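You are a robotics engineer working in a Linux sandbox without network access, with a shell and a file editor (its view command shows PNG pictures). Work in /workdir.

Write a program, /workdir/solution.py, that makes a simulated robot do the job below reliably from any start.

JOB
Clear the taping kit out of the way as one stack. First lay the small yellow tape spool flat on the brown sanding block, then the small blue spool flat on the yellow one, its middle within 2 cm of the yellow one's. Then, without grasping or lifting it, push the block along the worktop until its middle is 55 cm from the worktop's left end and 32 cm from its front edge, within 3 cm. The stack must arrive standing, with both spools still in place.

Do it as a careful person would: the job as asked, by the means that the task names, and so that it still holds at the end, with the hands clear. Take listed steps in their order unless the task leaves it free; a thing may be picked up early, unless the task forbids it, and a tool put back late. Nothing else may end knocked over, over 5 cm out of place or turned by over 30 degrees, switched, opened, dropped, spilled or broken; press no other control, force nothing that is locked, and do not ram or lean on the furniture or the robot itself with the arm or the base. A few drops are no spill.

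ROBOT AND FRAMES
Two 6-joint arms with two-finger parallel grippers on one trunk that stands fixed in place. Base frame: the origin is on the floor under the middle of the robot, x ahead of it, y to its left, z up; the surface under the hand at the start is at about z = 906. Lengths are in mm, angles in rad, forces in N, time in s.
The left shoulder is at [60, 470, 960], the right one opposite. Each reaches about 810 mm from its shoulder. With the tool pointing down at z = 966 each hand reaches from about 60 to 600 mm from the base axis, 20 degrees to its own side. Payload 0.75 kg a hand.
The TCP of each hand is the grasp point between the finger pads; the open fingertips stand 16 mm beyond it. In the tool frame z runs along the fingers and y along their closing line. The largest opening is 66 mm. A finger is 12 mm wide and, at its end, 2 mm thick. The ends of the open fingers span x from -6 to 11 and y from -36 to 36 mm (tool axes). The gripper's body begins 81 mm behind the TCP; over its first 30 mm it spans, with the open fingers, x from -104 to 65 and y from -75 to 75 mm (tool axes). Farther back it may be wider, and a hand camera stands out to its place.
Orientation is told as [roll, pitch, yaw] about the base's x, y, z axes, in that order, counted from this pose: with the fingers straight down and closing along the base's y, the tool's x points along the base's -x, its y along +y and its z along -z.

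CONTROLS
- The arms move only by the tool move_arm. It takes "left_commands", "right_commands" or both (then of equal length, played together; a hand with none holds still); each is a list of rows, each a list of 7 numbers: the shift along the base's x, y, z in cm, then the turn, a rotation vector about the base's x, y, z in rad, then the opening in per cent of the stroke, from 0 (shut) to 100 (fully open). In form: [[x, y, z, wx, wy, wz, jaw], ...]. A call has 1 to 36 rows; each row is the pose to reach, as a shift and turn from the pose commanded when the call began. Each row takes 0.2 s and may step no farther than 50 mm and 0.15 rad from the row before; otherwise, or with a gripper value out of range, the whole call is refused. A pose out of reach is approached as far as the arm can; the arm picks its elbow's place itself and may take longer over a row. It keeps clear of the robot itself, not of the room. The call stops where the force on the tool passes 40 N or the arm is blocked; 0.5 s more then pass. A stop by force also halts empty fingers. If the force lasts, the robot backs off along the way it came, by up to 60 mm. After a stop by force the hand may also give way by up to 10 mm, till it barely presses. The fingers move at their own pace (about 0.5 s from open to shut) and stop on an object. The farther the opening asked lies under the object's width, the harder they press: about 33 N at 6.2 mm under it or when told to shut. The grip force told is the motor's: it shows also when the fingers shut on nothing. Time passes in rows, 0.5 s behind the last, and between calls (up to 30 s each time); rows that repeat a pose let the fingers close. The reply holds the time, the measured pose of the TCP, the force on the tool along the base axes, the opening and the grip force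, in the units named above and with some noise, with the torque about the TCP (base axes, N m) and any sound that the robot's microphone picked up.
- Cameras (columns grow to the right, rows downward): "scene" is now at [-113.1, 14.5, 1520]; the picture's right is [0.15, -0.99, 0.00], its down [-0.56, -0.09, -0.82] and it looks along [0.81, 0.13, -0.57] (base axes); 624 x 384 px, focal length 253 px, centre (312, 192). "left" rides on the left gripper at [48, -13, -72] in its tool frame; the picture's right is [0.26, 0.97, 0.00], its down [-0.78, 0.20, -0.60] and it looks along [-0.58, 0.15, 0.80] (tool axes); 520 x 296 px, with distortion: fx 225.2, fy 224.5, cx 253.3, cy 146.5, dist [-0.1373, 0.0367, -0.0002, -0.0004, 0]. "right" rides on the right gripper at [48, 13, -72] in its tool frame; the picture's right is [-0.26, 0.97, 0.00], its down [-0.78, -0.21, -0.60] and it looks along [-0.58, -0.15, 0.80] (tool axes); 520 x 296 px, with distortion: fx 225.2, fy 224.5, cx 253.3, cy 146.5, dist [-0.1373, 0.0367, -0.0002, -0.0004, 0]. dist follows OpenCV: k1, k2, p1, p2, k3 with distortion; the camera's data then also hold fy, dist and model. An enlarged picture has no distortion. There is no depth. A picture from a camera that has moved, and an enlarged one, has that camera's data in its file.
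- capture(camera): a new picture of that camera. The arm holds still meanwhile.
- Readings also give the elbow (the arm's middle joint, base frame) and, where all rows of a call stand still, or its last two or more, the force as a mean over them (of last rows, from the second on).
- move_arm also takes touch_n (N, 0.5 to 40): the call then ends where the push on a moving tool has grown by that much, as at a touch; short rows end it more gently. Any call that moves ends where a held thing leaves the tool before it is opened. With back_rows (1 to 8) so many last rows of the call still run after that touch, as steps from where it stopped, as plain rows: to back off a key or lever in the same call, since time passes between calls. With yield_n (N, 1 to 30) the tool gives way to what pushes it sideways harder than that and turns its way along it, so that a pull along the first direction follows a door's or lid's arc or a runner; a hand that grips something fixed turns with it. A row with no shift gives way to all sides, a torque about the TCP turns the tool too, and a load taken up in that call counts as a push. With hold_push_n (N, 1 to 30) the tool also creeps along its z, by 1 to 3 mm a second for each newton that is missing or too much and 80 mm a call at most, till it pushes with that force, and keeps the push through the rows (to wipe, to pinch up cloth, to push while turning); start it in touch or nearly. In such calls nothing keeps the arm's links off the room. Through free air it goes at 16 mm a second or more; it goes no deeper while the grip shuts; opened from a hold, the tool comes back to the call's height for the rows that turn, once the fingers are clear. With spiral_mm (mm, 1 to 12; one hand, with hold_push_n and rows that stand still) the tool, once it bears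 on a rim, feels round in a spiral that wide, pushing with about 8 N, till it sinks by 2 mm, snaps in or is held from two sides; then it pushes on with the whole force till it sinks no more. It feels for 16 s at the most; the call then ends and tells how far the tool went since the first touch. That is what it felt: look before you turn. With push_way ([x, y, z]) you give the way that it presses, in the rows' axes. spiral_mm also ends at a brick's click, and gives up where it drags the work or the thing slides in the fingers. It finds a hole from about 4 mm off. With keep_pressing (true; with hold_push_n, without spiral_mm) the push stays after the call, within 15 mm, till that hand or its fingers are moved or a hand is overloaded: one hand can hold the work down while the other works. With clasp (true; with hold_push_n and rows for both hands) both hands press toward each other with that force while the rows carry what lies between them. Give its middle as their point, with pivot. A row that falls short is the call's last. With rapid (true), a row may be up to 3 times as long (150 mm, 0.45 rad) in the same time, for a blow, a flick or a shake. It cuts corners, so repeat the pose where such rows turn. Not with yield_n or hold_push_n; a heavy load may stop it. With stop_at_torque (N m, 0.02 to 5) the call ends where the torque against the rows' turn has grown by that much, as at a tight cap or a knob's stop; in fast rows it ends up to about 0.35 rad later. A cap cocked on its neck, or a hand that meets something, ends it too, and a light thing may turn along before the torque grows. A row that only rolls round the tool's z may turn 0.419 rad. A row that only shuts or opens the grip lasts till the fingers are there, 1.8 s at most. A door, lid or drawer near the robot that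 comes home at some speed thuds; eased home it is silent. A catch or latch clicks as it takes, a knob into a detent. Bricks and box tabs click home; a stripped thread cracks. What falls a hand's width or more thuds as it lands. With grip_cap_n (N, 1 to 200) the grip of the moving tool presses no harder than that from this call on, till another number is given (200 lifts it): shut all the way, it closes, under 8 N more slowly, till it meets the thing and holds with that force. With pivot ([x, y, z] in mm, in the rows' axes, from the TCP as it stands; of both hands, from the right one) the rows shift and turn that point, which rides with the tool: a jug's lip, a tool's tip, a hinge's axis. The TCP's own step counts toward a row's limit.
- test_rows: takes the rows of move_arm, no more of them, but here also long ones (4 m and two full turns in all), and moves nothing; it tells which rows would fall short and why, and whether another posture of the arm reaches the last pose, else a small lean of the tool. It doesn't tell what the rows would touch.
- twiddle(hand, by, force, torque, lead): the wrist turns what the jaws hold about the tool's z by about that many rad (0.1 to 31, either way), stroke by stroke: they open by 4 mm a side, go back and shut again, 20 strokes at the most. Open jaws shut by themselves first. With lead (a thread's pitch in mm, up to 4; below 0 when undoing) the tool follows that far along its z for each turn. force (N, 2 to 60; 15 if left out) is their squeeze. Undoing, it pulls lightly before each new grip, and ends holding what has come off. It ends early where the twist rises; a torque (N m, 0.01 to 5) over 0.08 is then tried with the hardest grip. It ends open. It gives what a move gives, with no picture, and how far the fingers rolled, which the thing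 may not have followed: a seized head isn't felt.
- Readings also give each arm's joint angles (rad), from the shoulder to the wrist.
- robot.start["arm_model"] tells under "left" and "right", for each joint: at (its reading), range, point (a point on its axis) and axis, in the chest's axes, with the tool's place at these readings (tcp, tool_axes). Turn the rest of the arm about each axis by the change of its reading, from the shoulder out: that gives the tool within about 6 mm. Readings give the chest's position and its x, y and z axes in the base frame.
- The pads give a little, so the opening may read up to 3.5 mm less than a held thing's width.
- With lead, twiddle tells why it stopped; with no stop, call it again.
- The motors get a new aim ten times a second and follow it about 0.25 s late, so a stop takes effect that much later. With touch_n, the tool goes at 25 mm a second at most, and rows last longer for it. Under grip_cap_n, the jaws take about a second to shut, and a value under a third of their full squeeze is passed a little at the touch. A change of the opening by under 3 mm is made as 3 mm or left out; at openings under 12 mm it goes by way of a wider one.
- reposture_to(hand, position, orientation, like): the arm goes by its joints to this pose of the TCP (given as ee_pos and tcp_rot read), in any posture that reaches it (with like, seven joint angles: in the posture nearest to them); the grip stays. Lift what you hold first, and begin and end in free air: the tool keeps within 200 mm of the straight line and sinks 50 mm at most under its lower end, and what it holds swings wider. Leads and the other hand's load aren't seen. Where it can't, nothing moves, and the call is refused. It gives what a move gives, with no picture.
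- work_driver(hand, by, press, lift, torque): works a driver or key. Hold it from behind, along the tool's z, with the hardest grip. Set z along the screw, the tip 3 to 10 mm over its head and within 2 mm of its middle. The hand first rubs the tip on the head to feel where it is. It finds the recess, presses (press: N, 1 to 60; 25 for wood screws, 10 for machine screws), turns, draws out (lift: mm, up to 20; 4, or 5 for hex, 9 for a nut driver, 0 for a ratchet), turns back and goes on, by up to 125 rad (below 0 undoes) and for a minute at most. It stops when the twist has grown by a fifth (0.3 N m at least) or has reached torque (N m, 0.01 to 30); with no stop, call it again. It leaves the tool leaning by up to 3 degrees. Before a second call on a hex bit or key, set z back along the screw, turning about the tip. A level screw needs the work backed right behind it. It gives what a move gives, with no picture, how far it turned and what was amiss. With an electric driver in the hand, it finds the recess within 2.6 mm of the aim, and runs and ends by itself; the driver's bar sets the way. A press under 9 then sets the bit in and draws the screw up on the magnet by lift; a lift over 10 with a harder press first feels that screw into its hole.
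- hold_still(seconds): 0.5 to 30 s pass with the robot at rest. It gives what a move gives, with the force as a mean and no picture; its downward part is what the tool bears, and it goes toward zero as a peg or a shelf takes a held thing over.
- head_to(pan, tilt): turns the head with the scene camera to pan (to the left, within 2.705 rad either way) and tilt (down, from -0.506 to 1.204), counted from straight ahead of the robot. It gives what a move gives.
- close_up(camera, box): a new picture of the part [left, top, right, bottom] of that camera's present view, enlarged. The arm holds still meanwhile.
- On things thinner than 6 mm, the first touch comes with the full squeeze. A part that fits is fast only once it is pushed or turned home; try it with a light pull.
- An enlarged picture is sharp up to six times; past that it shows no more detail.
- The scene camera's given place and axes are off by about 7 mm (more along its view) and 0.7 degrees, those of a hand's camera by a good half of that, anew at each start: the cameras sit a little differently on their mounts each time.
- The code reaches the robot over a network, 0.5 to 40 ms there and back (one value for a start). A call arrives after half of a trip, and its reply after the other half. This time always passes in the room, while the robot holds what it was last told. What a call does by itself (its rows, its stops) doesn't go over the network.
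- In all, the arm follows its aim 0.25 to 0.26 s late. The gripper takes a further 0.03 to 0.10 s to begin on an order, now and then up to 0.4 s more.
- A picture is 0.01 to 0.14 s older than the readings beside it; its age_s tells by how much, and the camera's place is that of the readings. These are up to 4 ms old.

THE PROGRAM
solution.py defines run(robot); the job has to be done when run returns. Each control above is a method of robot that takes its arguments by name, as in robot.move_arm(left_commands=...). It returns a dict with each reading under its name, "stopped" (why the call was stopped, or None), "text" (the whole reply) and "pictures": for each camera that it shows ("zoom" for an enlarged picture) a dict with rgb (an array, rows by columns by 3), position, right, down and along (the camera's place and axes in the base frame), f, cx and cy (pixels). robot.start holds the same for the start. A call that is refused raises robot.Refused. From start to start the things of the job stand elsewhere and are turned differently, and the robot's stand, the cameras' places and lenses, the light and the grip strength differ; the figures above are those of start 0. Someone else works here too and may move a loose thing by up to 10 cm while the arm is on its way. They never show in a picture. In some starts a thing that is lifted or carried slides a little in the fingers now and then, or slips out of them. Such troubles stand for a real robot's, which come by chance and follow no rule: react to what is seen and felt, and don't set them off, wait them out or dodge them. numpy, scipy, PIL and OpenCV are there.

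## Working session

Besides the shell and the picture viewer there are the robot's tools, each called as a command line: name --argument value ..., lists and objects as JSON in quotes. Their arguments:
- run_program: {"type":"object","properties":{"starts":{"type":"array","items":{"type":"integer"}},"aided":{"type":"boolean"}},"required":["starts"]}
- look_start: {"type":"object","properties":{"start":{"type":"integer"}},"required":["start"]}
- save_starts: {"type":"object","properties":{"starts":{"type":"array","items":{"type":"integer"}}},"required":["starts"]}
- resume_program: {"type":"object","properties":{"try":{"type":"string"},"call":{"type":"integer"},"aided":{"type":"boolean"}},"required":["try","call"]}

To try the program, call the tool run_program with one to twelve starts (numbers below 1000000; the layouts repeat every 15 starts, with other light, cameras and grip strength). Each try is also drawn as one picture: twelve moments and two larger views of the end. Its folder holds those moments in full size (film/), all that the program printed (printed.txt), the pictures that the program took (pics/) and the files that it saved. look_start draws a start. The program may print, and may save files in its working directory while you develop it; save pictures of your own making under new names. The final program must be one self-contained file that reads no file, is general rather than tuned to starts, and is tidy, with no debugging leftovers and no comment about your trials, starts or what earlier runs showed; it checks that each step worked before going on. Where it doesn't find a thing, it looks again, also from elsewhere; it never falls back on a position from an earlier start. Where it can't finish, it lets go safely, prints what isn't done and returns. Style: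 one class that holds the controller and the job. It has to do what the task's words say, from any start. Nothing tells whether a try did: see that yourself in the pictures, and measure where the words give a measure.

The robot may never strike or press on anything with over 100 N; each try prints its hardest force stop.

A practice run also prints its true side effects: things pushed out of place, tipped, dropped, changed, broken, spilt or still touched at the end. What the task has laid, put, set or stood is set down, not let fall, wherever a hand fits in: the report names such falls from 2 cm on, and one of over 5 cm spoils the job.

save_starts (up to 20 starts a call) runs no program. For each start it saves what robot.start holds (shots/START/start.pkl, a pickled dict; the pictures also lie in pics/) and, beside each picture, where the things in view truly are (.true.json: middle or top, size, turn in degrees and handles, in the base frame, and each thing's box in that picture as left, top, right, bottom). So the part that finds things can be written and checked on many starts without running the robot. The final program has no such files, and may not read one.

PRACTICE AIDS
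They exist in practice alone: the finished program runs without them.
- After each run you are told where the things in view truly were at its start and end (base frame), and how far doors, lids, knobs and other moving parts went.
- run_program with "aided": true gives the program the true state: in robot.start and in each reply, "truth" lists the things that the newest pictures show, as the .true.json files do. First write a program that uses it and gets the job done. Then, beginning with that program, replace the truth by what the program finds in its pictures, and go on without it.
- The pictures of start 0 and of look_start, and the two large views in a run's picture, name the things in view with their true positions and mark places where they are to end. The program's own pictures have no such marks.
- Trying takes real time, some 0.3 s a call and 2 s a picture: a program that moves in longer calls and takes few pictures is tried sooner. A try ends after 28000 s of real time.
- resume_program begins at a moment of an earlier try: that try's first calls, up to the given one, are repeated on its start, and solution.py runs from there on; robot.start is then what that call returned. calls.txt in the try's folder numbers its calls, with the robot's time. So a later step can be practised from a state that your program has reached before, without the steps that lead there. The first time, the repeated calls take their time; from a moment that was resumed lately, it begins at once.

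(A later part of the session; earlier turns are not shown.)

```bash
cd /workdir/dev && wc -l main.py && sed -n 1,420p main.py
```

```text
1088 main.py
"""Stack the two tape spools on the sanding block, then push the stack to its place.

The head camera tells where the things and the worktop's edges are.  Each grasp, set-down and
push is steered by the hand's own camera, which is calibrated against the fingertips and against
the level tops of the things.  Lengths are in mm and angles in rad.  The pose of a thing is the
middle of its top face ("pos") with its axes as the columns of a matrix ("rot").
"""
import itertools
from types import SimpleNamespace

import cv2
import numpy as np
from scipy.ndimage import gaussian_filter1d, map_coordinates
from scipy.optimize import least_squares
from scipy.spatial.transform import Rotation

# The job and its things.
FROM_LEFT, FROM_FRONT = 550.0, 320.0
NAMES = {"yellow": "yellow spool", "blue": "blue spool", "block": "sanding block"}
ROUNDS = 20
TOP = 906.0
SPOOL_R, TAPE_R, HOLE_R, SPOOL_H, FLANGE = 27.0, 25.0, 12.7, 14.5, 1.0
BLOCK, BLOCK_ROUNDING = np.array([110.0, 62.0, 30.0]), 3.4
CLUTTER_H = 58.0

# Hue range and least saturation of each thing and of a sheen on it, and the mix of R, G, B that sets it off.
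HUES = {"yellow": (36, 66, 0.48), "blue": (200, 245, 0.35), "block": (12, 36, 0.3)}
SHEEN = 0.25
TINTS = {"yellow": (-0.5, 1.5, -1.0), "blue": (-0.7, -0.3, 1.0), "block": (1.0, 0.0, -1.0),
         "tape": (0.0, 0.0, 1.0), "fingers": (-0.33, -0.34, -0.33)}

# The robot.  Points of the hand are given in the tool frame.
UP = np.array([0.0, 0.0, 1.0])
TOOL_DOWN = np.diag([-1.0, 1.0, -1.0])
JOINTS = [0, 1, 3, 4, 5, 6]
GRIP = np.array([3.0, 0.0, 10.0])
TIP_NEAR, TIP_FAR = np.array([8.3, 0.0, 16.0]), np.array([-1.3, 0.0, 16.0])
OPEN, SHUT = 100.0, 0.0
SQUEEZE = 18.0
WRIST_REACH = 572.0
PITCHES = (0.15, 0.3, 0.42, 0.52, 0.6)
PARKS = (((230.0, 470.0, 1120.0), 0.0), ((400.0, 490.0, 1230.0), 0.5))
HEAD_TURNS = ((0.0, 0.0), (-0.55, 0.0), (0.55, 0.0), (0.0, 0.35), (0.0, -0.35))

# Distances of the work.
LOOK_BACK = 105.0
TIP_CLEARANCE = 3.0
CARRY_CLEARANCE = 13.0
PUSH_HEIGHT, PUSH_RUN_UP, STROKE, LAST_STRETCH = 12.0, 14.0, 38.0, 34.0
PUSH_SLEWS, PUSH_PITCHES = (0.26, 0.7, 1.1, 1.5, 1.9), (0.55, 0.65)
FRICTION_RADIUS, STEERING = 55.0, 0.17


def unit(v):
    return v / np.linalg.norm(v, axis=-1, keepdims=True)


def turn(vector):
    return Rotation.from_rotvec(vector).as_matrix()


def turn_vector(matrix):
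    return Rotation.from_matrix(matrix).as_rotvec()


def angle_between(a, b):
    return np.linalg.norm(turn_vector(a @ b.T))


def level_turn(normal):
    """The least turn that stands this normal upright."""
    return Rotation.align_vectors([UP], [normal])[0].as_matrix()


def heading(yaw):
    return np.array([np.cos(yaw), np.sin(yaw), 0.0])


def bearing(v):
    return np.arctan2(v[1], v[0])


def wrap(angle, period=2 * np.pi):
    return (angle + period / 2) % period - period / 2


def apart(a, b):
    """Distance along the worktop."""
    return np.linalg.norm((np.asarray(a) - b)[..., :2], axis=-1)


def tool_rot(yaw, pitch):
    """Tool axes with the fingers leaning forward by pitch, toward yaw."""
    return turn(yaw * UP) @ turn([0.0, -pitch, 0.0]) @ TOOL_DOWN


def thing(kind, pos, rot=np.eye(3)):
    return SimpleNamespace(kind=kind, pos=np.array(pos, float), rot=rot)


def tilt_of(item):
    return np.arccos(np.clip(item.rot[2, 2], -1, 1))


# ---------------------------------------------------------------- arm model

def forward(arm, q):
    """TCP, tool axes, and the axis and a point of each joint."""
    rot, shift, axes, points = np.eye(3), np.zeros(3), [], []
    turns = turn(arm.axes * (q - arm.zero)[:, None])
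    for axis, point, step in zip(arm.axes, arm.points, turns):
        axes.append(rot @ axis)
        points.append(rot @ point + shift)
        shift = shift + rot @ (point - step @ point)
        rot = rot @ step
    return rot @ arm.tcp + shift, rot @ arm.tool, np.array(axes), np.array(points)


def inverse(arm, pos, rot, q):
    for _ in range(40):
        tcp, tool, axes, points = forward(arm, q)
        error = np.r_[pos - tcp, 200 * turn_vector(rot @ tool.T)]
        if np.linalg.norm(error) < 0.02:
            break
        jac = np.vstack([np.cross(axes, tcp - points).T, 200 * axes.T])
        step = np.linalg.solve(jac.T @ jac + 9 * np.eye(6), jac.T @ error)
        q = q + step / max(1.0, np.abs(step).max() / 0.2)
    return q


def command_for(arm, q, drag):
    """The pose to command so that the soft joints come to rest at q.

    drag tells for each joint, from -1 to 1, which way it was last driven against its friction.
    """
    points = forward(arm, q)[3]
    lever = 0.6 * apart(points[4], points[1]) + 0.4 * apart(points[2], points[1]) + 15
    friction = np.array([3.0, 10.2 + 0.025 * lever, 7.0, 2.4, 3.5, 2.5])
    sag = np.array([0.0, -0.055 * lever, 0.0, 0.0, 0.0, 0.0])
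    return forward(arm, q + (drag * friction + sag) / 1000)[:2]


def hand_points():
    """Points on the open fingers, the camera and the front of the gripper's body."""
    fingers = [(x, side * y, 16 - s) for s in range(0, 71, 7) for side in (-1, 1)
               for x in (-2 - 0.3 * s, 9 + 0.22 * s) for y in (33, 36 + 0.45 * s)]
    body = itertools.product((-104, -60, -20, 25, 65), range(-75, 76, 25), [-81])
    return np.array([*fingers, *body, (55, -20, -70), (55, 20, -70)]) - GRIP


def shut_finger_points():
    """Points on the four edges of the shut fingers, the tips' far corners first."""
    return np.array([tip + (taper * s, side * (2.7 + 0.45 * s), -s) for s in range(0, 71, 2)
                     for tip, taper in ((TIP_FAR, -0.33), (TIP_NEAR, 0.22)) for side in (-1, 1)]) - GRIP


def columns(item):
    """Points that cover the top of a thing."""
    if item.kind == "block":
        grid = itertools.product(np.linspace(-0.5, 0.5, 15), np.linspace(-0.5, 0.5, 9), [0])
        local = np.array(list(grid)) * BLOCK
    else:
        local = np.array([r * heading(a) for r in (10, 19, SPOOL_R) for a in np.arange(24) * np.pi / 12])
    return item.pos + local @ item.rot.T


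def clearance(points, tops):
    """Least distance of the points from upright columns with these tops."""
    gap = points[:, None] - tops[None]
    gap[..., 2] = np.maximum(gap[..., 2], 0)
    return np.linalg.norm(gap, axis=-1).min(initial=1e3)


# ---------------------------------------------------------------- pictures

def camera_axes(picture):
    return Rotation.from_matrix([picture["right"], picture["down"], picture["along"]]).as_matrix()


def touching(mask, seeds):
    """The connected parts of the mask that hold a seed."""
    labels = cv2.connectedComponents(mask.astype(np.uint8))[1]
    return np.isin(labels, labels[mask & seeds])


def make_view(picture, pos, axes):
    """A picture, white-balanced on its bright grey parts, with the camera at this pose."""
    rgb = picture["rgb"].astype(np.float32)
    bright = rgb.max(axis=2)
    grey = (bright - rgb.min(axis=2) < 0.27 * bright) & (bright > np.percentile(bright, 60))
    rgb /= np.median(rgb[grey], axis=0) if grey.sum() > 100 else 160.0
    hue, sat, value = cv2.split(cv2.cvtColor(cv2.GaussianBlur(rgb, (0, 0), 0.8), cv2.COLOR_RGB2HSV))
    masks = {kind: touching((hue > low) & (hue < high) & (sat > SHEEN) & (value > 0.2), sat > least)
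             for kind, (low, high, least) in HUES.items()}
    border = np.pad(np.zeros(np.subtract(hue.shape, 2), bool), 1, constant_values=True)
    masks["fingers"] = touching((value < 0.42) & (sat < 0.35) | (value < 0.12), border)
    masks["coloured"] = (sat > 0.35) & (value > 0.2)
    masks["tape"] = (sat < 0.3) & (value > 0.4)
    return SimpleNamespace(
        pos=pos, axes=axes, rgb=rgb, masks=masks, size=np.array(rgb.shape[1::-1]),
        focal=np.array([picture["f"], picture.get("fy", picture["f"])]),
        centre=np.array([picture["cx"], picture["cy"]]) - 0.5, dist=picture.get("dist", (0.0, 0.0)))


def distortion(view, xy):
    r2 = np.minimum((xy ** 2).sum(axis=-1, keepdims=True), 4.0)
    return 1 + view.dist[0] * r2 + view.dist[1] * r2 ** 2


def project(view, points):
    local = (points - view.pos) @ view.axes.T
    xy = local[..., :2] / np.maximum(local[..., 2:], 1.0)
    return view.centre + view.focal * xy * distortion(view, xy)


def on_plane(view, pixels, z):
    seen = xy = (pixels - view.centre) / view.focal
    for _ in range(10):
        xy = seen / distortion(view, xy)
    rays = np.concatenate([xy, np.ones_like(xy[..., :1])], axis=-1) @ view.axes
    return view.pos + rays * (z - view.pos[2]) / np.minimum(rays[..., 2:], -1e-3)


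def at_height(eye, point, z):
    """The point moved along the line of sight to this height."""
    return eye + (point - eye) * (z - eye[2]) / (point[..., 2:] - eye[2])


def sample(image, pixels, outside=0.0, order=1):
    return map_coordinates(np.asarray(image, np.float32), [pixels[..., 1], pixels[..., 0]],
                           order=order, cval=outside)


def covered(view, items, margin):
    """The mask of the robot's dark parts and of these things, grown by margin pixels."""
    mask = view.masks["fingers"].astype(np.uint8)
    for item in items:
        top = columns(item)
        height = BLOCK[2] if item.kind == "block" else SPOOL_H
        pixels = project(view, np.vstack([top, top - height * item.rot[:, 2]]))
        cv2.fillConvexPoly(mask, cv2.convexHull(pixels.round().astype(np.int32)), 1)
    return cv2.dilate(mask, np.ones((2 * margin + 1,) * 2, np.uint8)) > 0


def spool_outline(eye):
    """Edge points with their tangents, outward directions and whether they are on the top face."""
    out = np.array([heading(a) for a in np.arange(72) * np.pi / 36])
    along = np.cross(UP, out)
    upper = SPOOL_R * out - FLANGE * np.outer(out @ eye > SPOOL_R, UP)
    lower = SPOOL_R * out - SPOOL_H * UP
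    crossing = lower + (eye - lower) * SPOOL_H / (max(eye[2], 1.0) + SPOOL_H)
    seen = np.linalg.norm(crossing[:, :2], axis=1) > SPOOL_R + 2.5
    points = np.vstack([upper, HOLE_R * out[::2], lower[seen]])
    return (points, np.vstack([along, along[::2], along[seen]]),
            np.vstack([out, -out[::2], out[seen]]), np.arange(len(points)) < 108)


def tape_outline(eye):
    """The foot of the white tape on a spool, as far as it faces the eye."""
    out = np.array([heading(bearing(eye) + a) for a in np.linspace(-1.3, 1.3, 53)])
    return TAPE_R * out + (FLANGE - SPOOL_H) * UP, np.cross(UP, out), out, np.ones(len(out), bool)


def block_outline(eye):
    middle = -BLOCK[2] / 2 * UP
    eye, half, rows = eye - middle, BLOCK / 2 - BLOCK_ROUNDING, []
    for (k, i, j), si, sj in itertools.product(((0, 1, 2), (1, 0, 2), (2, 0, 1)), (-1, 1), (-1, 1)):
        if (si * eye[i] > BLOCK[i] / 2) != (sj * eye[j] > BLOCK[j] / 2):
            along, edge = np.eye(3)[k], np.zeros(3)
            edge[[i, j]] = si * half[i], sj * half[j]
            out = unit(np.cross(along, eye - edge))
            out *= np.sign(si * out[i] + sj * out[j])
            rows += [(middle + edge + s * along + BLOCK_ROUNDING * out, along, out)
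                     for s in np.arange(2 - half[k], half[k] - 1.9, 2.5)]
    return (*np.array(rows).transpose(1, 0, 2), np.ones(len(rows), bool))


def finger_outline(_eye):
    rows = []
    for side in (-1, 1):
        near, far = TIP_NEAR + (0, 33 * side, 0), TIP_FAR + (0, 33 * side, 0)
        rows += [(near + s * (far - near), far - near, (0, -side, 1)) for s in np.linspace(0.2, 0.8, 9)]
        far_edge, near_edge = np.array([-0.35, 0.1 * side, -1]), np.array([0.2, 0.44 * side, -1])
        for s in range(2, 25, 2):
            rows += [(far + s * far_edge, far_edge, (-1, -side, 0)),
                     (near + (0, 2.7 * side, 0) + s * near_edge, near_edge, (1, 0, 0))]
    return (*np.array(rows, float).transpose(1, 0, 2), np.ones(len(rows), bool))


def seen_outline(view, kind, pos, rot):
    """Outline points in the thing's frame, their pixels, outward normals there, and top-face flags."""
    outline = {"block": block_outline, "tape": tape_outline, "fingers": finger_outline}.get(kind, spool_outline)
    points, along, out, main = outline((view.pos - pos) @ rot)
    pixels, ahead, beside = (project(view, pos + (points + d) @ rot.T) for d in (0, 0.1 * along, 0.1 * out))
    normals = (ahead - pixels)[:, ::-1] * (1, -1)
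    normals *= np.where(((beside - pixels) * normals).sum(axis=1) < 0, -1, 1)[:, None]
    return points, pixels, normals / (np.linalg.norm(normals, axis=1, keepdims=True) + 1e-9), main


def search(view, guess, turns, span, height_span, contrast):
    """The pose near the guess at which the outline best parts the thing's colour from the rest."""
    sight = unit(guess.pos - view.pos)
    distance = np.linalg.norm(guess.pos - view.pos)
    across = unit(np.cross(sight, view.axes[0]))
    step = max(3 * distance / view.focal[0], span / 14)
    side, deep = (d * np.arange(-round(span / d), round(span / d) + 1) for d in (step, 0.04 * distance))
    shifts = np.array(list(itertools.product(side, side, deep))) @ [across, np.cross(sight, across), sight]
    shifts = shifts[np.abs(shifts[:, 2]) < height_span + step]
    best = (-np.inf,)
    for extra in turns:
        rot = turn(extra) @ guess.rot
        points, _, normals, _ = seen_outline(view, guess.kind, guess.pos, rot)
        pixels = project(view, (guess.pos + shifts)[:, None] + points[::2] @ rot.T)
        inner, outer = (sample(contrast, pixels + d * normals[::2], np.nan, 0) for d in (-2.5, 2.5))
        scores = np.nansum(inner - outer, axis=1)
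        if scores.max() > best[0]:
            best = scores.max(), shifts[scores.argmax()], extra
    return np.r_[best[1], best[2], 0.0]


def locate(view, guess, span, doubt, covers=(), turns=((0, 0, 0),)):
    """Fit a thing's outline to the picture.  Gives the thing with its fit's quality, or None.

    span is how far from the guess to search; doubt is the guess's uncertainty sideways, in height,
    in tilt and in yaw; covers are things in front of it; turns are orientations to start from.
    """
    kind = guess.kind
    own = view.masks[kind]
    tint = view.rgb @ np.float32(TINTS[kind])
    hidden = np.zeros_like(own) if kind == "fingers" else covered(view, covers, 1)
    contrast = cv2.GaussianBlur((own if kind == "fingers" else own * tint).astype(np.float32), (0, 0), 1.3)
    contrast[hidden] = np.nan
    x = search(view, guess, np.array(turns, float), span, 2 * doubt[1], contrast)
    prior = np.r_[np.zeros(3), x[3:]]
    stiffness = 1 / np.r_[np.repeat(doubt, (2, 1, 2, 1)), 0.4] ** 2
    nudges = np.array([0.01] * 3 + [1e-4] * 3 + [0.01])

    def pose(x):
        return guess.pos + x[:3], turn(x[3:6]) @ guess.rot

    def misfit(x):
        pos, rot = pose(x)
        return ((project(view, pos + points @ rot.T) - edges) * normals).sum(axis=1) + x[6]

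    for reach in (7, 4.5, 3, 2, 2):
        points, pixels, normals, main = seen_outline(view, kind, *pose(x))
        steps = np.arange(-reach - 2, reach + 2.01, 0.25)
        profiles = sample(tint, pixels[:, None] + steps[:, None] * normals[:, None])
        fall = -4 * gaussian_filter1d(profiles, 3, axis=1, order=1)[:, 8:-8]
        peak = np.clip(fall.argmax(axis=1), 1, fall.shape[1] - 2)
        before, at, after = (fall[np.arange(len(peak)), peak + d] for d in (-1, 0, 1))
        fine = np.clip((before - after) / np.minimum(before - 2 * at + after, -1e-9), -2, 2)
        edges = pixels + (steps[8 + peak] + fine / 8)[:, None] * normals
        free = np.all([sample(hidden, pixels + d * normals, 1.0) < 0.5 for d in (-3, 0, 3)], axis=0)
        usable = (free & (at > 0.02) & (at >= np.maximum(before, after))
                  & (~main | (sample(own, edges - 2.5 * normals) > 0.5)))
        if reach > 4 and (usable & main).sum() > 40:
            usable &= main
        if usable.sum() < 12:
            return None
        for _ in range(3):
            error = misfit(x)
            jac = np.array([misfit(x + d) - error for d in np.diag(nudges)]).T / nudges
            weights = usable * np.where(main, 1.0, 0.5) / (1 + (4 * error / reach) ** 2) ** 2
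            x = x - np.linalg.solve(jac.T @ (jac * weights[:, None]) + np.diag(stiffness),
                                    jac.T @ (weights * error) + stiffness * (x - prior))
    good = usable & (np.abs(misfit(x)) < 1.0)
    found = thing(kind, *pose(x))
    found.quality = good.sum() / free.sum()
    return found if found.quality > 0.6 and good.sum() >= 16 else None


def patches(view, kind):
    """Rough poses of the patches in a wide picture that have this thing's colour and size."""
    count, labels, stats, _ = cv2.connectedComponentsWithStats(view.masks[kind].astype(np.uint8))
    least, most = (60, 175) if kind == "block" else (25, 105)
    for label in 1 + np.argsort(-stats[1:count, cv2.CC_STAT_AREA]):
        points = on_plane(view, np.argwhere(labels == label)[:, ::-1].astype(float), TOP + 25)
        middle, sides, degrees = cv2.minAreaRect(points[:, :2].astype(np.float32))
        if len(points) >= 12 and least < max(sides) < most and 100 < middle[0] < 900:
            yaw = np.radians(degrees + 90 * (sides[1] > sides[0]))
            yield thing(kind, [*middle, TOP + 25], turn(yaw * UP))


def trace_line(view, origin, yaw, offsets, extent, slack, crease=False):
    """Points of the first long straight edge (or dark crease) that is met going out toward yaw."""
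    offsets, spans = np.arange(*offsets, 1.0), np.arange(*extent, 6.0)
    grid = origin + offsets[:, None, None] * heading(yaw) + spans[:, None] * heading(yaw + np.pi / 2)
    pixels = project(view, grid)
    shade = np.log(sample(view.rgb.mean(axis=2), pixels, 1.0) + 0.02)
    blocked = sample(view.masks["coloured"] | (view.rgb.max(axis=2) < 0.3), pixels, 1.0)
    if crease:
        response = 400 * gaussian_filter1d(shade, 14, axis=0, order=2)
    else:
        response = -8 * gaussian_filter1d(shade, 2, axis=0, order=1)
    response[gaussian_filter1d(blocked, 14 if crease else 3, axis=0) > 0.02] = 0
    rows, cols = np.meshgrid(np.arange(len(offsets)), np.arange(len(spans)), indexing="ij")
    slopes = np.arange(-slack, slack, 0.005)
    lines = np.array([np.median(map_coordinates(response, [rows + s * spans, cols], order=1), axis=1)
                      for s in slopes])
    strength = (lines if crease else np.abs(lines)).max(axis=0)
    met = np.flatnonzero(strength > max(0.025, 0.15 * strength.max()))
    if not len(met):
        return None
    row = met[0] + strength[met[0]:met[0] + (40 if crease else 10)].argmax()
    best = np.abs(lines[:, row]).argmax()
    near = np.abs(rows - row - slopes[best] * spans) < (20 if crease else 6)
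    signed = np.where(near, response * np.sign(lines[best, row]), 0)
    keep = signed.max(axis=0) > 0.4 * strength[row]
    return grid[signed.argmax(axis=0), cols[0]][keep]


def fit_worktop(eye, foot, yaw, front, left, back):
    """The worktop's front left corner and yaw, with the turn and shift that set the camera right.

    The front edge and the back are parallel, the left end is square to them, and the block's foot,
    whose distance is known from its size, stands on the top.
    """
    def shift(x):
        return (TOP - eye[2] - (turn([*x[:2], 0]) @ (foot - eye))[2]) * UP
```

```bash
cd /workdir/dev && sed -n 420,860p main.py
```

```text
        return (TOP - eye[2] - (turn([*x[:2], 0]) @ (foot - eye))[2]) * UP

    def misfit(x):
        errors = [x[:2] / 0.015]
        for points, side, offset, noise in ((front, 0, x[3], 3), (left, np.pi / 2, x[4], 4), (back, 0, x[5], 12)):
            if points is not None:
                moved = eye + shift(x)
                flat = at_height(moved, moved + (points - eye) @ turn([*x[:2], 0]).T, TOP)
                errors.append((flat @ heading(x[2] + side) - offset) / noise)
        return np.concatenate(errors)

    start = [0, 0, yaw, np.median(front @ heading(yaw)), np.median(left @ heading(yaw + np.pi / 2)),
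             0 if back is None else np.median(back @ heading(yaw))]
    x = least_squares(misfit, start, loss="soft_l1", x_scale=[0.01] * 3 + [5] * 3).x
    corner = x[3] * heading(x[2]) + x[4] * heading(x[2] + np.pi / 2) + TOP * UP
    return corner, x[2], turn([*x[:2], 0]), shift(x)


class TapingKitJob:
    """The controller of head and arms, and the job.

    A step that does not work out raises RuntimeError; the job then looks anew and goes on from
    what it sees.
    """

    def __init__(self, robot):
        self.robot = robot
        self.reading = robot.start
        self.arms = [self.make_arm(name, side) for name, side in (("left", 1), ("right", -1))]
        self.gaze = (0.1, 0.8)
        self.head_pose = None
        self.head_turn, self.head_shift = np.eye(3), np.zeros(3)
        self.corner = self.worktop_yaw = self.goal = None
        self.things = {}
        self.clutter = np.empty((0, 3))
        self.hand_shape, self.finger_shape = hand_points(), shut_finger_points()
        self.attempts = []
        self.missing = "nothing is stacked"

    def make_arm(self, name, side):
        model, picture = self.reading["arm_model"][name], self.reading["pictures"][name]
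        chest, chest_axes = np.array(self.reading["chest position"]), np.array(self.reading["chest axes"])
        arm = SimpleNamespace(
            name=name, side=side, zero=np.array(model["at"])[JOINTS],
            axes=unit(np.array(model["axis"])[JOINTS] @ chest_axes),
            points=chest + np.array(model["point"])[JOINTS] @ chest_axes,
            tcp=chest + model["tcp"] @ chest_axes,
            tool=Rotation.from_matrix((model["tool_axes"] @ chest_axes).T).as_matrix(),
            drag=np.zeros(6), jaw=OPEN, held=None, parked=None, lens=None,
            twist=np.eye(3),        # from the tool's axes as read to its true ones
            shift=np.zeros(3))      # from the head camera's positions to this arm's
        tcp, rot = self.read_pose(arm)
        arm.mount_pos, arm.mount_axes = (picture["position"] - tcp) @ rot, camera_axes(picture) @ rot
        return arm

    # ------------------------------------------------------------ moving

    def read_pose(self, arm):
        rot = Rotation.from_euler("xyz", self.reading[f"{arm.name}_tcp_rot"]).as_matrix() @ TOOL_DOWN
        return np.array(self.reading[f"{arm.name}_ee_pos"]), rot

    def pose(self, arm):
        """The grip point and the tool's true axes."""
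        tcp, rot = self.read_pose(arm)
        return tcp + rot @ GRIP, rot @ arm.twist

    def play(self, arm, rows, **options):
        self.reading = self.robot.move_arm(**{f"{arm.name}_commands": rows}, **options)
        return self.reading["stopped"]

    def glide(self, arm, point, rot, speed):
        """One straight move of the grip point, with the joints' friction allowed for."""
        start, start_rot = self.pose(arm)
        swing = turn_vector(rot @ start_rot.T)
        count = int(5 * max(np.linalg.norm(point - start) / speed, np.linalg.norm(swing) / 0.35))
        shares = np.cumsum([0.5] + [1.0] * count + [0.6, 0.25])
        q = inverse(arm, *self.read_pose(arm), np.array(self.reading[f"{arm.name}_joint angles"])[JOINTS])
        commands = [command_for(arm, q, arm.drag)]
        for share in shares / shares[-1]:
            axes = turn(share * swing) @ start_rot @ arm.twist.T
            last, q = q, inverse(arm, start + share * (point - start) - axes @ GRIP, axes, q)
            arm.drag = np.clip(arm.drag + (q - last) / 0.002, -1, 1)
            commands.append(command_for(arm, q, arm.drag))
        for first in range(0, len(commands) - 1, 36):
            base, base_rot = commands[first]
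            stopped = self.play(arm, [[*((p - base) / 10).tolist(), *turn_vector(r @ base_rot.T).tolist(), arm.jaw]
                                      for p, r in commands[first + 1:first + 37]])
            if stopped:
                arm.drag = np.zeros(6)
                raise RuntimeError(f"the {arm.name} arm stopped: {stopped}")

    def move(self, arm, point, rot=None, within=None, speed=100.0):
        """Move the grip point; with within, correct until it is read that near."""
        rot = self.pose(arm)[1] if rot is None else rot
        arm.parked = None
        for _ in range(4):
            self.glide(arm, point, rot, speed)
            if within is None or np.linalg.norm(self.pose(arm)[0] - point) <= within:
                break

    def set_jaw(self, arm, jaw):
        arm.jaw = jaw
        self.play(arm, [[0.0] * 6 + [jaw]], grip_cap_n=SQUEEZE)

    def spare_reach(self, arm, points, rot):
        """How much farther the arm could stretch with the grip point at any of these points."""
        wrists = np.array(points) - rot @ GRIP - 200 * rot[:, 2] - arm.points[1]
        return min(WRIST_REACH - np.linalg.norm(wrists, axis=1).max(), apart(wrists, 0).min() - 120)

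    def rise(self, arm):
        """Draw the empty hand back along its fingers until it is above everything."""
        point, rot = self.pose(arm)
        missing = TOP + 95 + arm.shift[2] - point[2]
        if missing > 12:
            way = unit(-rot[:, 2] + 0.3 * UP)
            self.move(arm, point + way * missing / way[2], rot, speed=70)

    def park(self, place=0):
        """Take both hands out of the head camera's way."""
        point, pitch = PARKS[place]
        for arm in self.arms:
            if arm.parked != place:
                self.rise(arm)
                arm.jaw = OPEN
                self.move(arm, np.array(point) * (1, arm.side, 1), tool_rot(0, pitch))
                arm.parked = place

    # ------------------------------------------------------------ head camera

    def head_view(self, picture):
        axes = camera_axes(picture)
        return make_view(picture, picture["position"] + self.head_shift @ axes, self.head_turn @ axes)

    def overviews(self):
        """Wide pictures from one head pose after another, then with the hands parked elsewhere."""
        for place, (pan, tilt) in itertools.product(range(len(PARKS)), HEAD_TURNS):
            self.park(place)
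            pose = (self.gaze[0] + pan, self.gaze[1] + tilt)
            if pose != self.head_pose:
                self.reading = self.robot.head_to(pan=pose[0], tilt=pose[1])
                self.head_pose = pose
            yield self.head_view(self.robot.capture(camera="scene")["pictures"]["scene"])

    def close_up(self, view, point):
        size = view.size / np.clip(np.linalg.norm(point - view.pos) / view.focal[0] * 1.6, 1, 6)
        corner = np.clip(project(view, point) - size / 2, 0, view.size - size)
        box = np.r_[corner, corner + size].tolist()
        return self.head_view(self.robot.close_up(camera="scene", box=box)["pictures"]["zoom"])

    def find(self, view, kind, covers):
        """The thing of this kind, measured in a close-up; its height comes from its size."""
        yaws = [a * UP for a in np.arange(-0.3, 0.31, 0.06)]
        leans = [lean * heading(a) for lean in (0.45, 0.9, 1.35) for a in np.arange(10) * np.pi / 5]
        for guess in itertools.islice(patches(view, kind), 4):
            zoom = self.close_up(view, guess.pos)
            if kind == "block":
                found = locate(zoom, guess, 22, (40, 40, 0.01, 0.2), covers, yaws)
            else:
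                found = (locate(zoom, guess, 36, (60, 60, 0.1, 0.001), covers)
                         or locate(zoom, guess, 24, (60, 60, 0.3, 0.001), covers, leans))
            if found and -15 < found.pos[2] - TOP < 90:
                return found
        return None

    def survey(self):
        """Measure the worktop's left end and front edge, and from them the block's goal."""
        block = next(filter(None, (self.find(view, "block", ()) for view in self.overviews())), None)
        if block is None:
            raise RuntimeError("the sanding block is not to be seen")
        self.gaze = (float(bearing(block.pos + (150, 130, 0))), 0.8)
        for view in self.overviews():
            block = self.find(view, "block", ())
            if block is None:
                continue
            foot = block.pos - BLOCK[2] * UP
            origin = at_height(view.pos, foot, TOP)
            front = trace_line(view, origin, np.pi, (20, 480), (-330, 330), 0.3)
            if front is None:
                continue
            yaw = -np.arctan(np.polyfit(front[:, 1], front[:, 0], 1)[0])
            origin -= np.median((origin - front) @ heading(yaw)) * heading(yaw)
            left = trace_line(view, origin + 270 * heading(yaw), yaw + np.pi / 2, (60, 900), (-250, 250), 0.07)
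            if left is None:
                continue
            length = np.median((left - origin) @ heading(yaw + np.pi / 2))
            origin += (length - 480) * heading(yaw + np.pi / 2)
            back = trace_line(view, origin, yaw, (420, 900), (-430, 430), 0.06, crease=True)
            self.corner, self.worktop_yaw, rot, shift = fit_worktop(view.pos, foot, yaw, front, left, back)
            self.head_turn, self.head_shift = view.axes @ rot.T @ view.axes.T, view.axes @ shift
            self.goal = self.corner + turn(self.worktop_yaw * UP) @ (FROM_FRONT, -FROM_LEFT, 0)
            return
        raise RuntimeError("the worktop's edges are not to be seen")

    def from_edges(self, points):
        """Distances from the worktop's front edge and left end."""
        return ((points - self.corner) @ turn(self.worktop_yaw * UP))[..., :2] * (1, -1)

    def look(self):
        """Find the three things anew, and mark whatever else stands on the worktop."""
        self.things = things = {}
        views = []
        for view in self.overviews():
            views.append(view)
            for kind in ("blue", "yellow", "block"):
                covers = [item for item in things.values() if item.kind != kind]
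                found = self.find_under(view, kind) or self.find(view, kind, covers)
                if found:
                    things[kind] = self.settle(view, found)
            if len(things) == 3:
                break
        grid = np.array(list(itertools.product(range(150, 800, 8), range(-800, 800, 8), [TOP])))
        others = views[0].masks["coloured"] & ~covered(views[0], things.values(), 4)
        taken = (sample(others, project(views[0], grid)) > 0.5) & (self.from_edges(grid) > 0).all(axis=1)
        self.clutter = grid[taken] + CLUTTER_H * UP

    def find_under(self, view, kind):
        """The yellow spool, by the white tape on it, where the blue one lies on it."""
        blue = self.things.get("blue")
        if kind != "yellow" or not blue or blue.pos[2] < TOP + 1.5 * SPOOL_H:
            return None
        guess = thing("tape", blue.pos - SPOOL_H * UP)
        found = locate(self.close_up(view, guess.pos), guess, 17, (10, 3, 0.005, 0.001), [blue])
        return found and thing(kind, at_height(view.pos, found.pos, guess.pos[2]))

    @staticmethod
    def settle(view, item):
        """Put a level thing exactly at the nearest height that it can rest at."""
        levels = TOP + np.array([BLOCK[2]] if item.kind == "block" else
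                                [SPOOL_H, 2 * SPOOL_H, BLOCK[2] + SPOOL_H, BLOCK[2] + 2 * SPOOL_H])
        if tilt_of(item) > 0.12:
            return item
        level = levels[np.abs(levels - item.pos[2]).argmin()]
        return thing(item.kind, at_height(view.pos, item.pos, level), level_turn(item.rot[:, 2]) @ item.rot)

    # ------------------------------------------------------------ hand cameras

    def calibrate(self, arm, picture):
        """Find how the camera truly sits on the hand, from the open fingers in its picture."""
        view = make_view(picture, arm.mount_pos, arm.mount_axes)
        fingers = locate(view, thing("fingers", (0, 0, 0)), 15, (10, 10, 0.007, 0.007))
        if fingers and (not arm.lens or fingers.quality > arm.lens.quality):
            arm.lens = SimpleNamespace(pos=(arm.mount_pos - fingers.pos) @ fingers.rot,
                                       axes=arm.mount_axes @ fingers.rot, quality=fingers.quality)
        if not arm.lens:
            raise RuntimeError(f"the {arm.name} fingertips are not to be made out")

    def hand_view(self, arm):
        """A picture from the hand, placed by the calibrated lens and the tool's true axes."""
        picture = self.robot.capture(camera=arm.name)["pictures"][arm.name]
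        if not arm.lens or (arm.lens.quality < 0.85 and arm.jaw == OPEN):
            self.calibrate(arm, picture)
        rot = camera_axes(picture).T @ arm.mount_axes
        grip = picture["position"] + rot @ (GRIP - arm.mount_pos)
        rot = rot @ arm.twist
        view = make_view(picture, grip + rot @ (arm.lens.pos - GRIP), arm.lens.axes @ rot.T)
        view.grip, view.tool = grip, rot
        return view

    def sight(self, arm, view, guess, span, doubt, covers=(), square=False):
        """Locate a thing from the hand.  A level thing also shows how the hand is truly tilted,
        and with square the block shows how the hand is truly turned."""
        yaws = np.linspace(-0.42, 0.42, 13) if guess.kind == "block" and span > 20 else [0]
        found = locate(view, guess, span, doubt, covers, np.outer(yaws, UP))
        if found is None:
            raise RuntimeError(f"the hand does not see the {NAMES[guess.kind]} where it was")
        if tilt_of(guess) < 0.01:
            fix = guess.rot @ found.rot.T if square else level_turn(found.rot[:, 2])
            arm.twist = turn(turn_vector(arm.twist @ view.tool.T @ fix @ view.tool))
            found.pos, found.rot = view.grip + fix @ (found.pos - view.grip), fix @ found.rot
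        return found

    def match(self, arm, item, seen, allowed):
        """Take over how the hand's positions differ from the head's.  A jump in that means that the
        thing has been moved, unless the head has meanwhile found it at the same place again."""
        if apart(seen.pos, item.pos + arm.shift) > allowed and len(self.attempts_at(item)) < 2:
            raise RuntimeError(f"the {NAMES[item.kind]} seems to have been moved")
        arm.shift = seen.pos - item.pos

    def holds(self, arm):
        return 25 < self.reading[f"{arm.name}_opening"] < 58

    def check_load(self, arm):
        """Measure how the spool sits in the fingers.  Gives the picture and the spool."""
        if not self.holds(arm):
            raise RuntimeError(f"the {NAMES[arm.held.kind]} is not in the fingers")
        view = self.hand_view(arm)
        guess = thing(arm.held.kind, view.grip + view.tool @ arm.held.pos, view.tool @ arm.held.rot)
        leans = [a * view.tool[:, 1] for a in (-0.6, -0.3, 0, 0.3, 0.6)]
        spool = (locate(view, guess, 8, (10, 10, 0.1, 0.001))
                 or locate(view, guess, 18, (15, 15, 0.3, 0.001), turns=leans) or guess)
        arm.held = thing(spool.kind, (spool.pos - view.grip) @ view.tool, view.tool.T @ spool.rot)
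        return view, spool

    # ------------------------------------------------------------ planning

    def note_attempt(self, arm, item, rot):
        self.attempts.append(SimpleNamespace(arm=arm, kind=item.kind, pos=item.pos, yaw=bearing(-rot[:, 0])))

    def attempts_at(self, item):
        return [old for old in self.attempts if old.kind == item.kind and apart(old.pos, item.pos) < 5]

    def obstacles(self, *but):
        return np.vstack([self.clutter] + [columns(t) for kind, t in self.things.items() if kind not in but])

    @staticmethod
    def grip_point(spool, rot):
        """Where the grip point goes so that the fingertips stay just above what the spool lies on."""
        drop = (rot @ (GRIP - TIP_NEAR))[2]
        return spool.pos - SPOOL_H / 2 * spool.rot[:, 2] + (TIP_CLEARANCE + drop - SPOOL_H / 2) * UP

    def best_yaw(self, arm, spool, pitch, tops, lift):
        """Cost and yaw of the best way for this hand to take or set down a spool lying there.
        Ways that were tried there before cost more."""
        radial = bearing(spool.pos - arm.points[1])
        tops = tops[apart(tops, spool.pos) < 200]
        tried = np.array([old.yaw for old in self.attempts_at(spool) if old.arm is arm])
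        options = [(np.inf, radial)]
        for yaw in radial + np.arange(-1.5, 1.51, 0.15):
            rot = tool_rot(yaw, pitch)
            point = self.grip_point(spool, rot)
            spare = self.spare_reach(arm, point + arm.shift + [lift * UP, -LOOK_BACK * rot[:, 2]], rot)
            if spare < 0:
                continue
            room = clearance(point + self.hand_shape @ rot.T, tops)
            cost = (abs(yaw - radial) + 0.25 * max(0, 18 - room) + 2 * max(0, 5 - room)
                    + 0.02 * max(0, 20 - spare) + (np.abs(wrap(tried - yaw)) < 0.35).sum())
            if tilt_of(spool) > 0.12:
                cost += 25 * abs(rot[:, 1] @ spool.rot[:, 2])
            options.append((cost, yaw))
        return min(options)

    def plan_carry(self, spool, base, arms=None):
        """The best arm and tool axes for taking the spool and laying it on base."""
        laid = thing(spool.kind, base.pos + SPOOL_H * UP)
        around_spool, around_base = self.obstacles(spool.kind), self.obstacles(spool.kind, base.kind)
        if spool.pos[2] > TOP + 1.5 * SPOOL_H and tilt_of(spool) < 0.12:
            around_spool = around_spool[around_spool[:, 2] > spool.pos[2] - SPOOL_H + 1]
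        around_base = around_base[around_base[:, 2] > base.pos[2] + 1]
        plans = []
        for arm, pitch in itertools.product(arms or self.arms, PITCHES):
            take_cost, take_yaw = self.best_yaw(arm, spool, pitch, around_spool, lift=35)
            lay_cost, lay_yaw = self.best_yaw(arm, laid, pitch, around_base, lift=15)
            plans.append(SimpleNamespace(cost=take_cost + lay_cost + 2 * pitch, arm=arm,
                                         take=tool_rot(take_yaw, pitch), lay=tool_rot(lay_yaw, pitch)))
        return min(plans, key=lambda plan: plan.cost)

    def free_places(self, kind, near, block_room=125.0):
        """Bare places on the worktop for a spool, the nearest first."""
        grid = np.array(list(itertools.product(range(240, 640, 30), range(-600, 601, 30), [TOP])))
        tops = self.obstacles(kind)
        usable = ((self.from_edges(grid) > 65).all(axis=1) & (apart(grid[:, None], tops).min(axis=1) > 70)
                  & (apart(grid, self.things["block"].pos) > block_room))
        grid = grid[usable]
        return [thing("worktop", point) for point in grid[np.argsort(apart(grid, near))]]

    # ------------------------------------------------------------ the spools

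    def take(self, arm, spool, rot):
        """Come down round the spool in steps, looking before each, grip it and lift it off."""
        self.note_attempt(arm, spool, rot)
        seen = thing(spool.kind, spool.pos + arm.shift, spool.rot)
        self.move(arm, self.grip_point(seen, rot) - LOOK_BACK * rot[:, 2], rot)
        seen = self.sight(arm, self.hand_view(arm), seen, 42, (42, 42, 0.1, 0.001))
        self.match(arm, spool, seen, 32)
        for height, span, allowed in ((48, 14, 5.0), (23, 8, 2.5), (0, 6, 3.5)):
            back = height / -rot[2, 2]
            for _ in range(4):
                self.move(arm, self.grip_point(seen, rot) - back * rot[:, 2], rot, within=0.6 * allowed, speed=50)
                seen = self.sight(arm, self.hand_view(arm), seen, span, (span, span, 0.025, 0.001))
                miss = (self.pose(arm)[0] - self.grip_point(seen, rot)) @ rot + back * UP
                if np.linalg.norm(miss[:2] if back else miss) < allowed:
                    break
            else:
                raise RuntimeError(f"the fingers do not line up with the {NAMES[spool.kind]}")
        arm.shift = seen.pos - spool.pos
        point, rot = self.pose(arm)
        self.set_jaw(arm, SHUT)
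        arm.held = thing(spool.kind, (seen.pos - point) @ rot * (1, 0, 1), rot.T @ seen.rot)
        if not self.holds(arm):
            raise RuntimeError(f"the fingers missed the {NAMES[spool.kind]}")
        self.move(arm, point + (CARRY_CLEARANCE + 5) * UP, rot, speed=40)
        self.check_load(arm)

    def hover_point(self, arm, rot, over, gap):
        """The grip point at which the lowest part of load and fingers is gap above that point."""
        normal = rot @ arm.held.rot[:, 2]
        middle = rot @ arm.held.pos - SPOOL_H / 2 * normal
        lowest = min(middle[2] - SPOOL_H / 2 * abs(normal[2]) - SPOOL_R * np.linalg.norm(normal[:2]),
                     (rot @ (TIP_NEAR - GRIP))[2], (rot @ (TIP_FAR - GRIP))[2])
        return over - middle * (1, 1, 0) + (gap - lowest) * UP

    def carry(self, arm, over, rot):
        """Take the held spool over that point, keeping low until something lies in the way."""
        point, axes = self.pose(arm)
        tops = self.obstacles(arm.held.kind) + arm.shift
        way = np.linspace(point, over, 31)
        height = max(point[2] - self.hover_point(arm, axes, 0 * UP, CARRY_CLEARANCE)[2],
                     TOP + arm.shift[2] + 5)
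        needed = np.where(apart(tops[:, None], way) < 64, tops[:, 2:], height).max(axis=0, initial=height)
        if needed.max() > height + 3:
            last = max(np.argmax(needed > height + 3) - 1, 0)
            axes = turn(last / 30 * turn_vector(rot @ axes.T)) @ axes
            if apart(way[last], point) > 25:
                self.move(arm, self.hover_point(arm, axes, [*way[last, :2], height], CARRY_CLEARANCE), axes,
                          speed=80)
            self.move(arm, self.hover_point(arm, axes, [*way[last, :2], needed.max()], CARRY_CLEARANCE), axes,
                      within=6, speed=50)
        self.check_load(arm)
        self.move(arm, self.hover_point(arm, rot, [*over[:2], needed.max()], CARRY_CLEARANCE), rot, speed=70)

    def levelled(self, arm, rot, over):
        """The tool pitched, as far as the arm allows, so that the held spool is level."""
        normal = rot @ arm.held.rot[:, 2]
        yaw, pitch = bearing(-rot[:, 0]), np.arccos(-rot[2, 2])
        wanted = np.clip(pitch + np.arctan2(normal @ heading(yaw), normal[2]), -0.2, PITCHES[-1] + 0.06)
        for share in (1.0, 0.75, 0.5, 0.25):
            option = tool_rot(yaw, pitch + share * (wanted - pitch))
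            if self.spare_reach(arm, [over + 10 * UP], option) > 0:
                return option
        return rot

    def lay_on(self, arm, base, rot):
        """Lay the held spool on the middle of base.  The load hides the yellow spool from the hand,
        so it is the block that is watched until the fingers open."""
        block = self.things["block"]
        seen, offset = thing("block", block.pos + arm.shift, block.rot), base.pos - block.pos

        def watch(span, doubt):
            view, spool = self.check_load(arm)
            covers = [spool] if base is block else [spool, thing(base.kind, seen.pos + offset)]
            return self.sight(arm, view, seen, span, doubt, covers), spool

        self.carry(arm, seen.pos + offset, rot)
        for number in range(4):
            seen, spool = watch(10 if number else 18, (8, 4, 0.01, 0.06))
            aim = seen.pos + offset
            level = self.levelled(arm, rot, aim)
            if apart(spool.pos, aim) < 4.5 and angle_between(level, rot) < 0.04:
                break
            rot = level
            self.move(arm, self.hover_point(arm, rot, aim, CARRY_CLEARANCE - 3), rot, within=3, speed=50)
```

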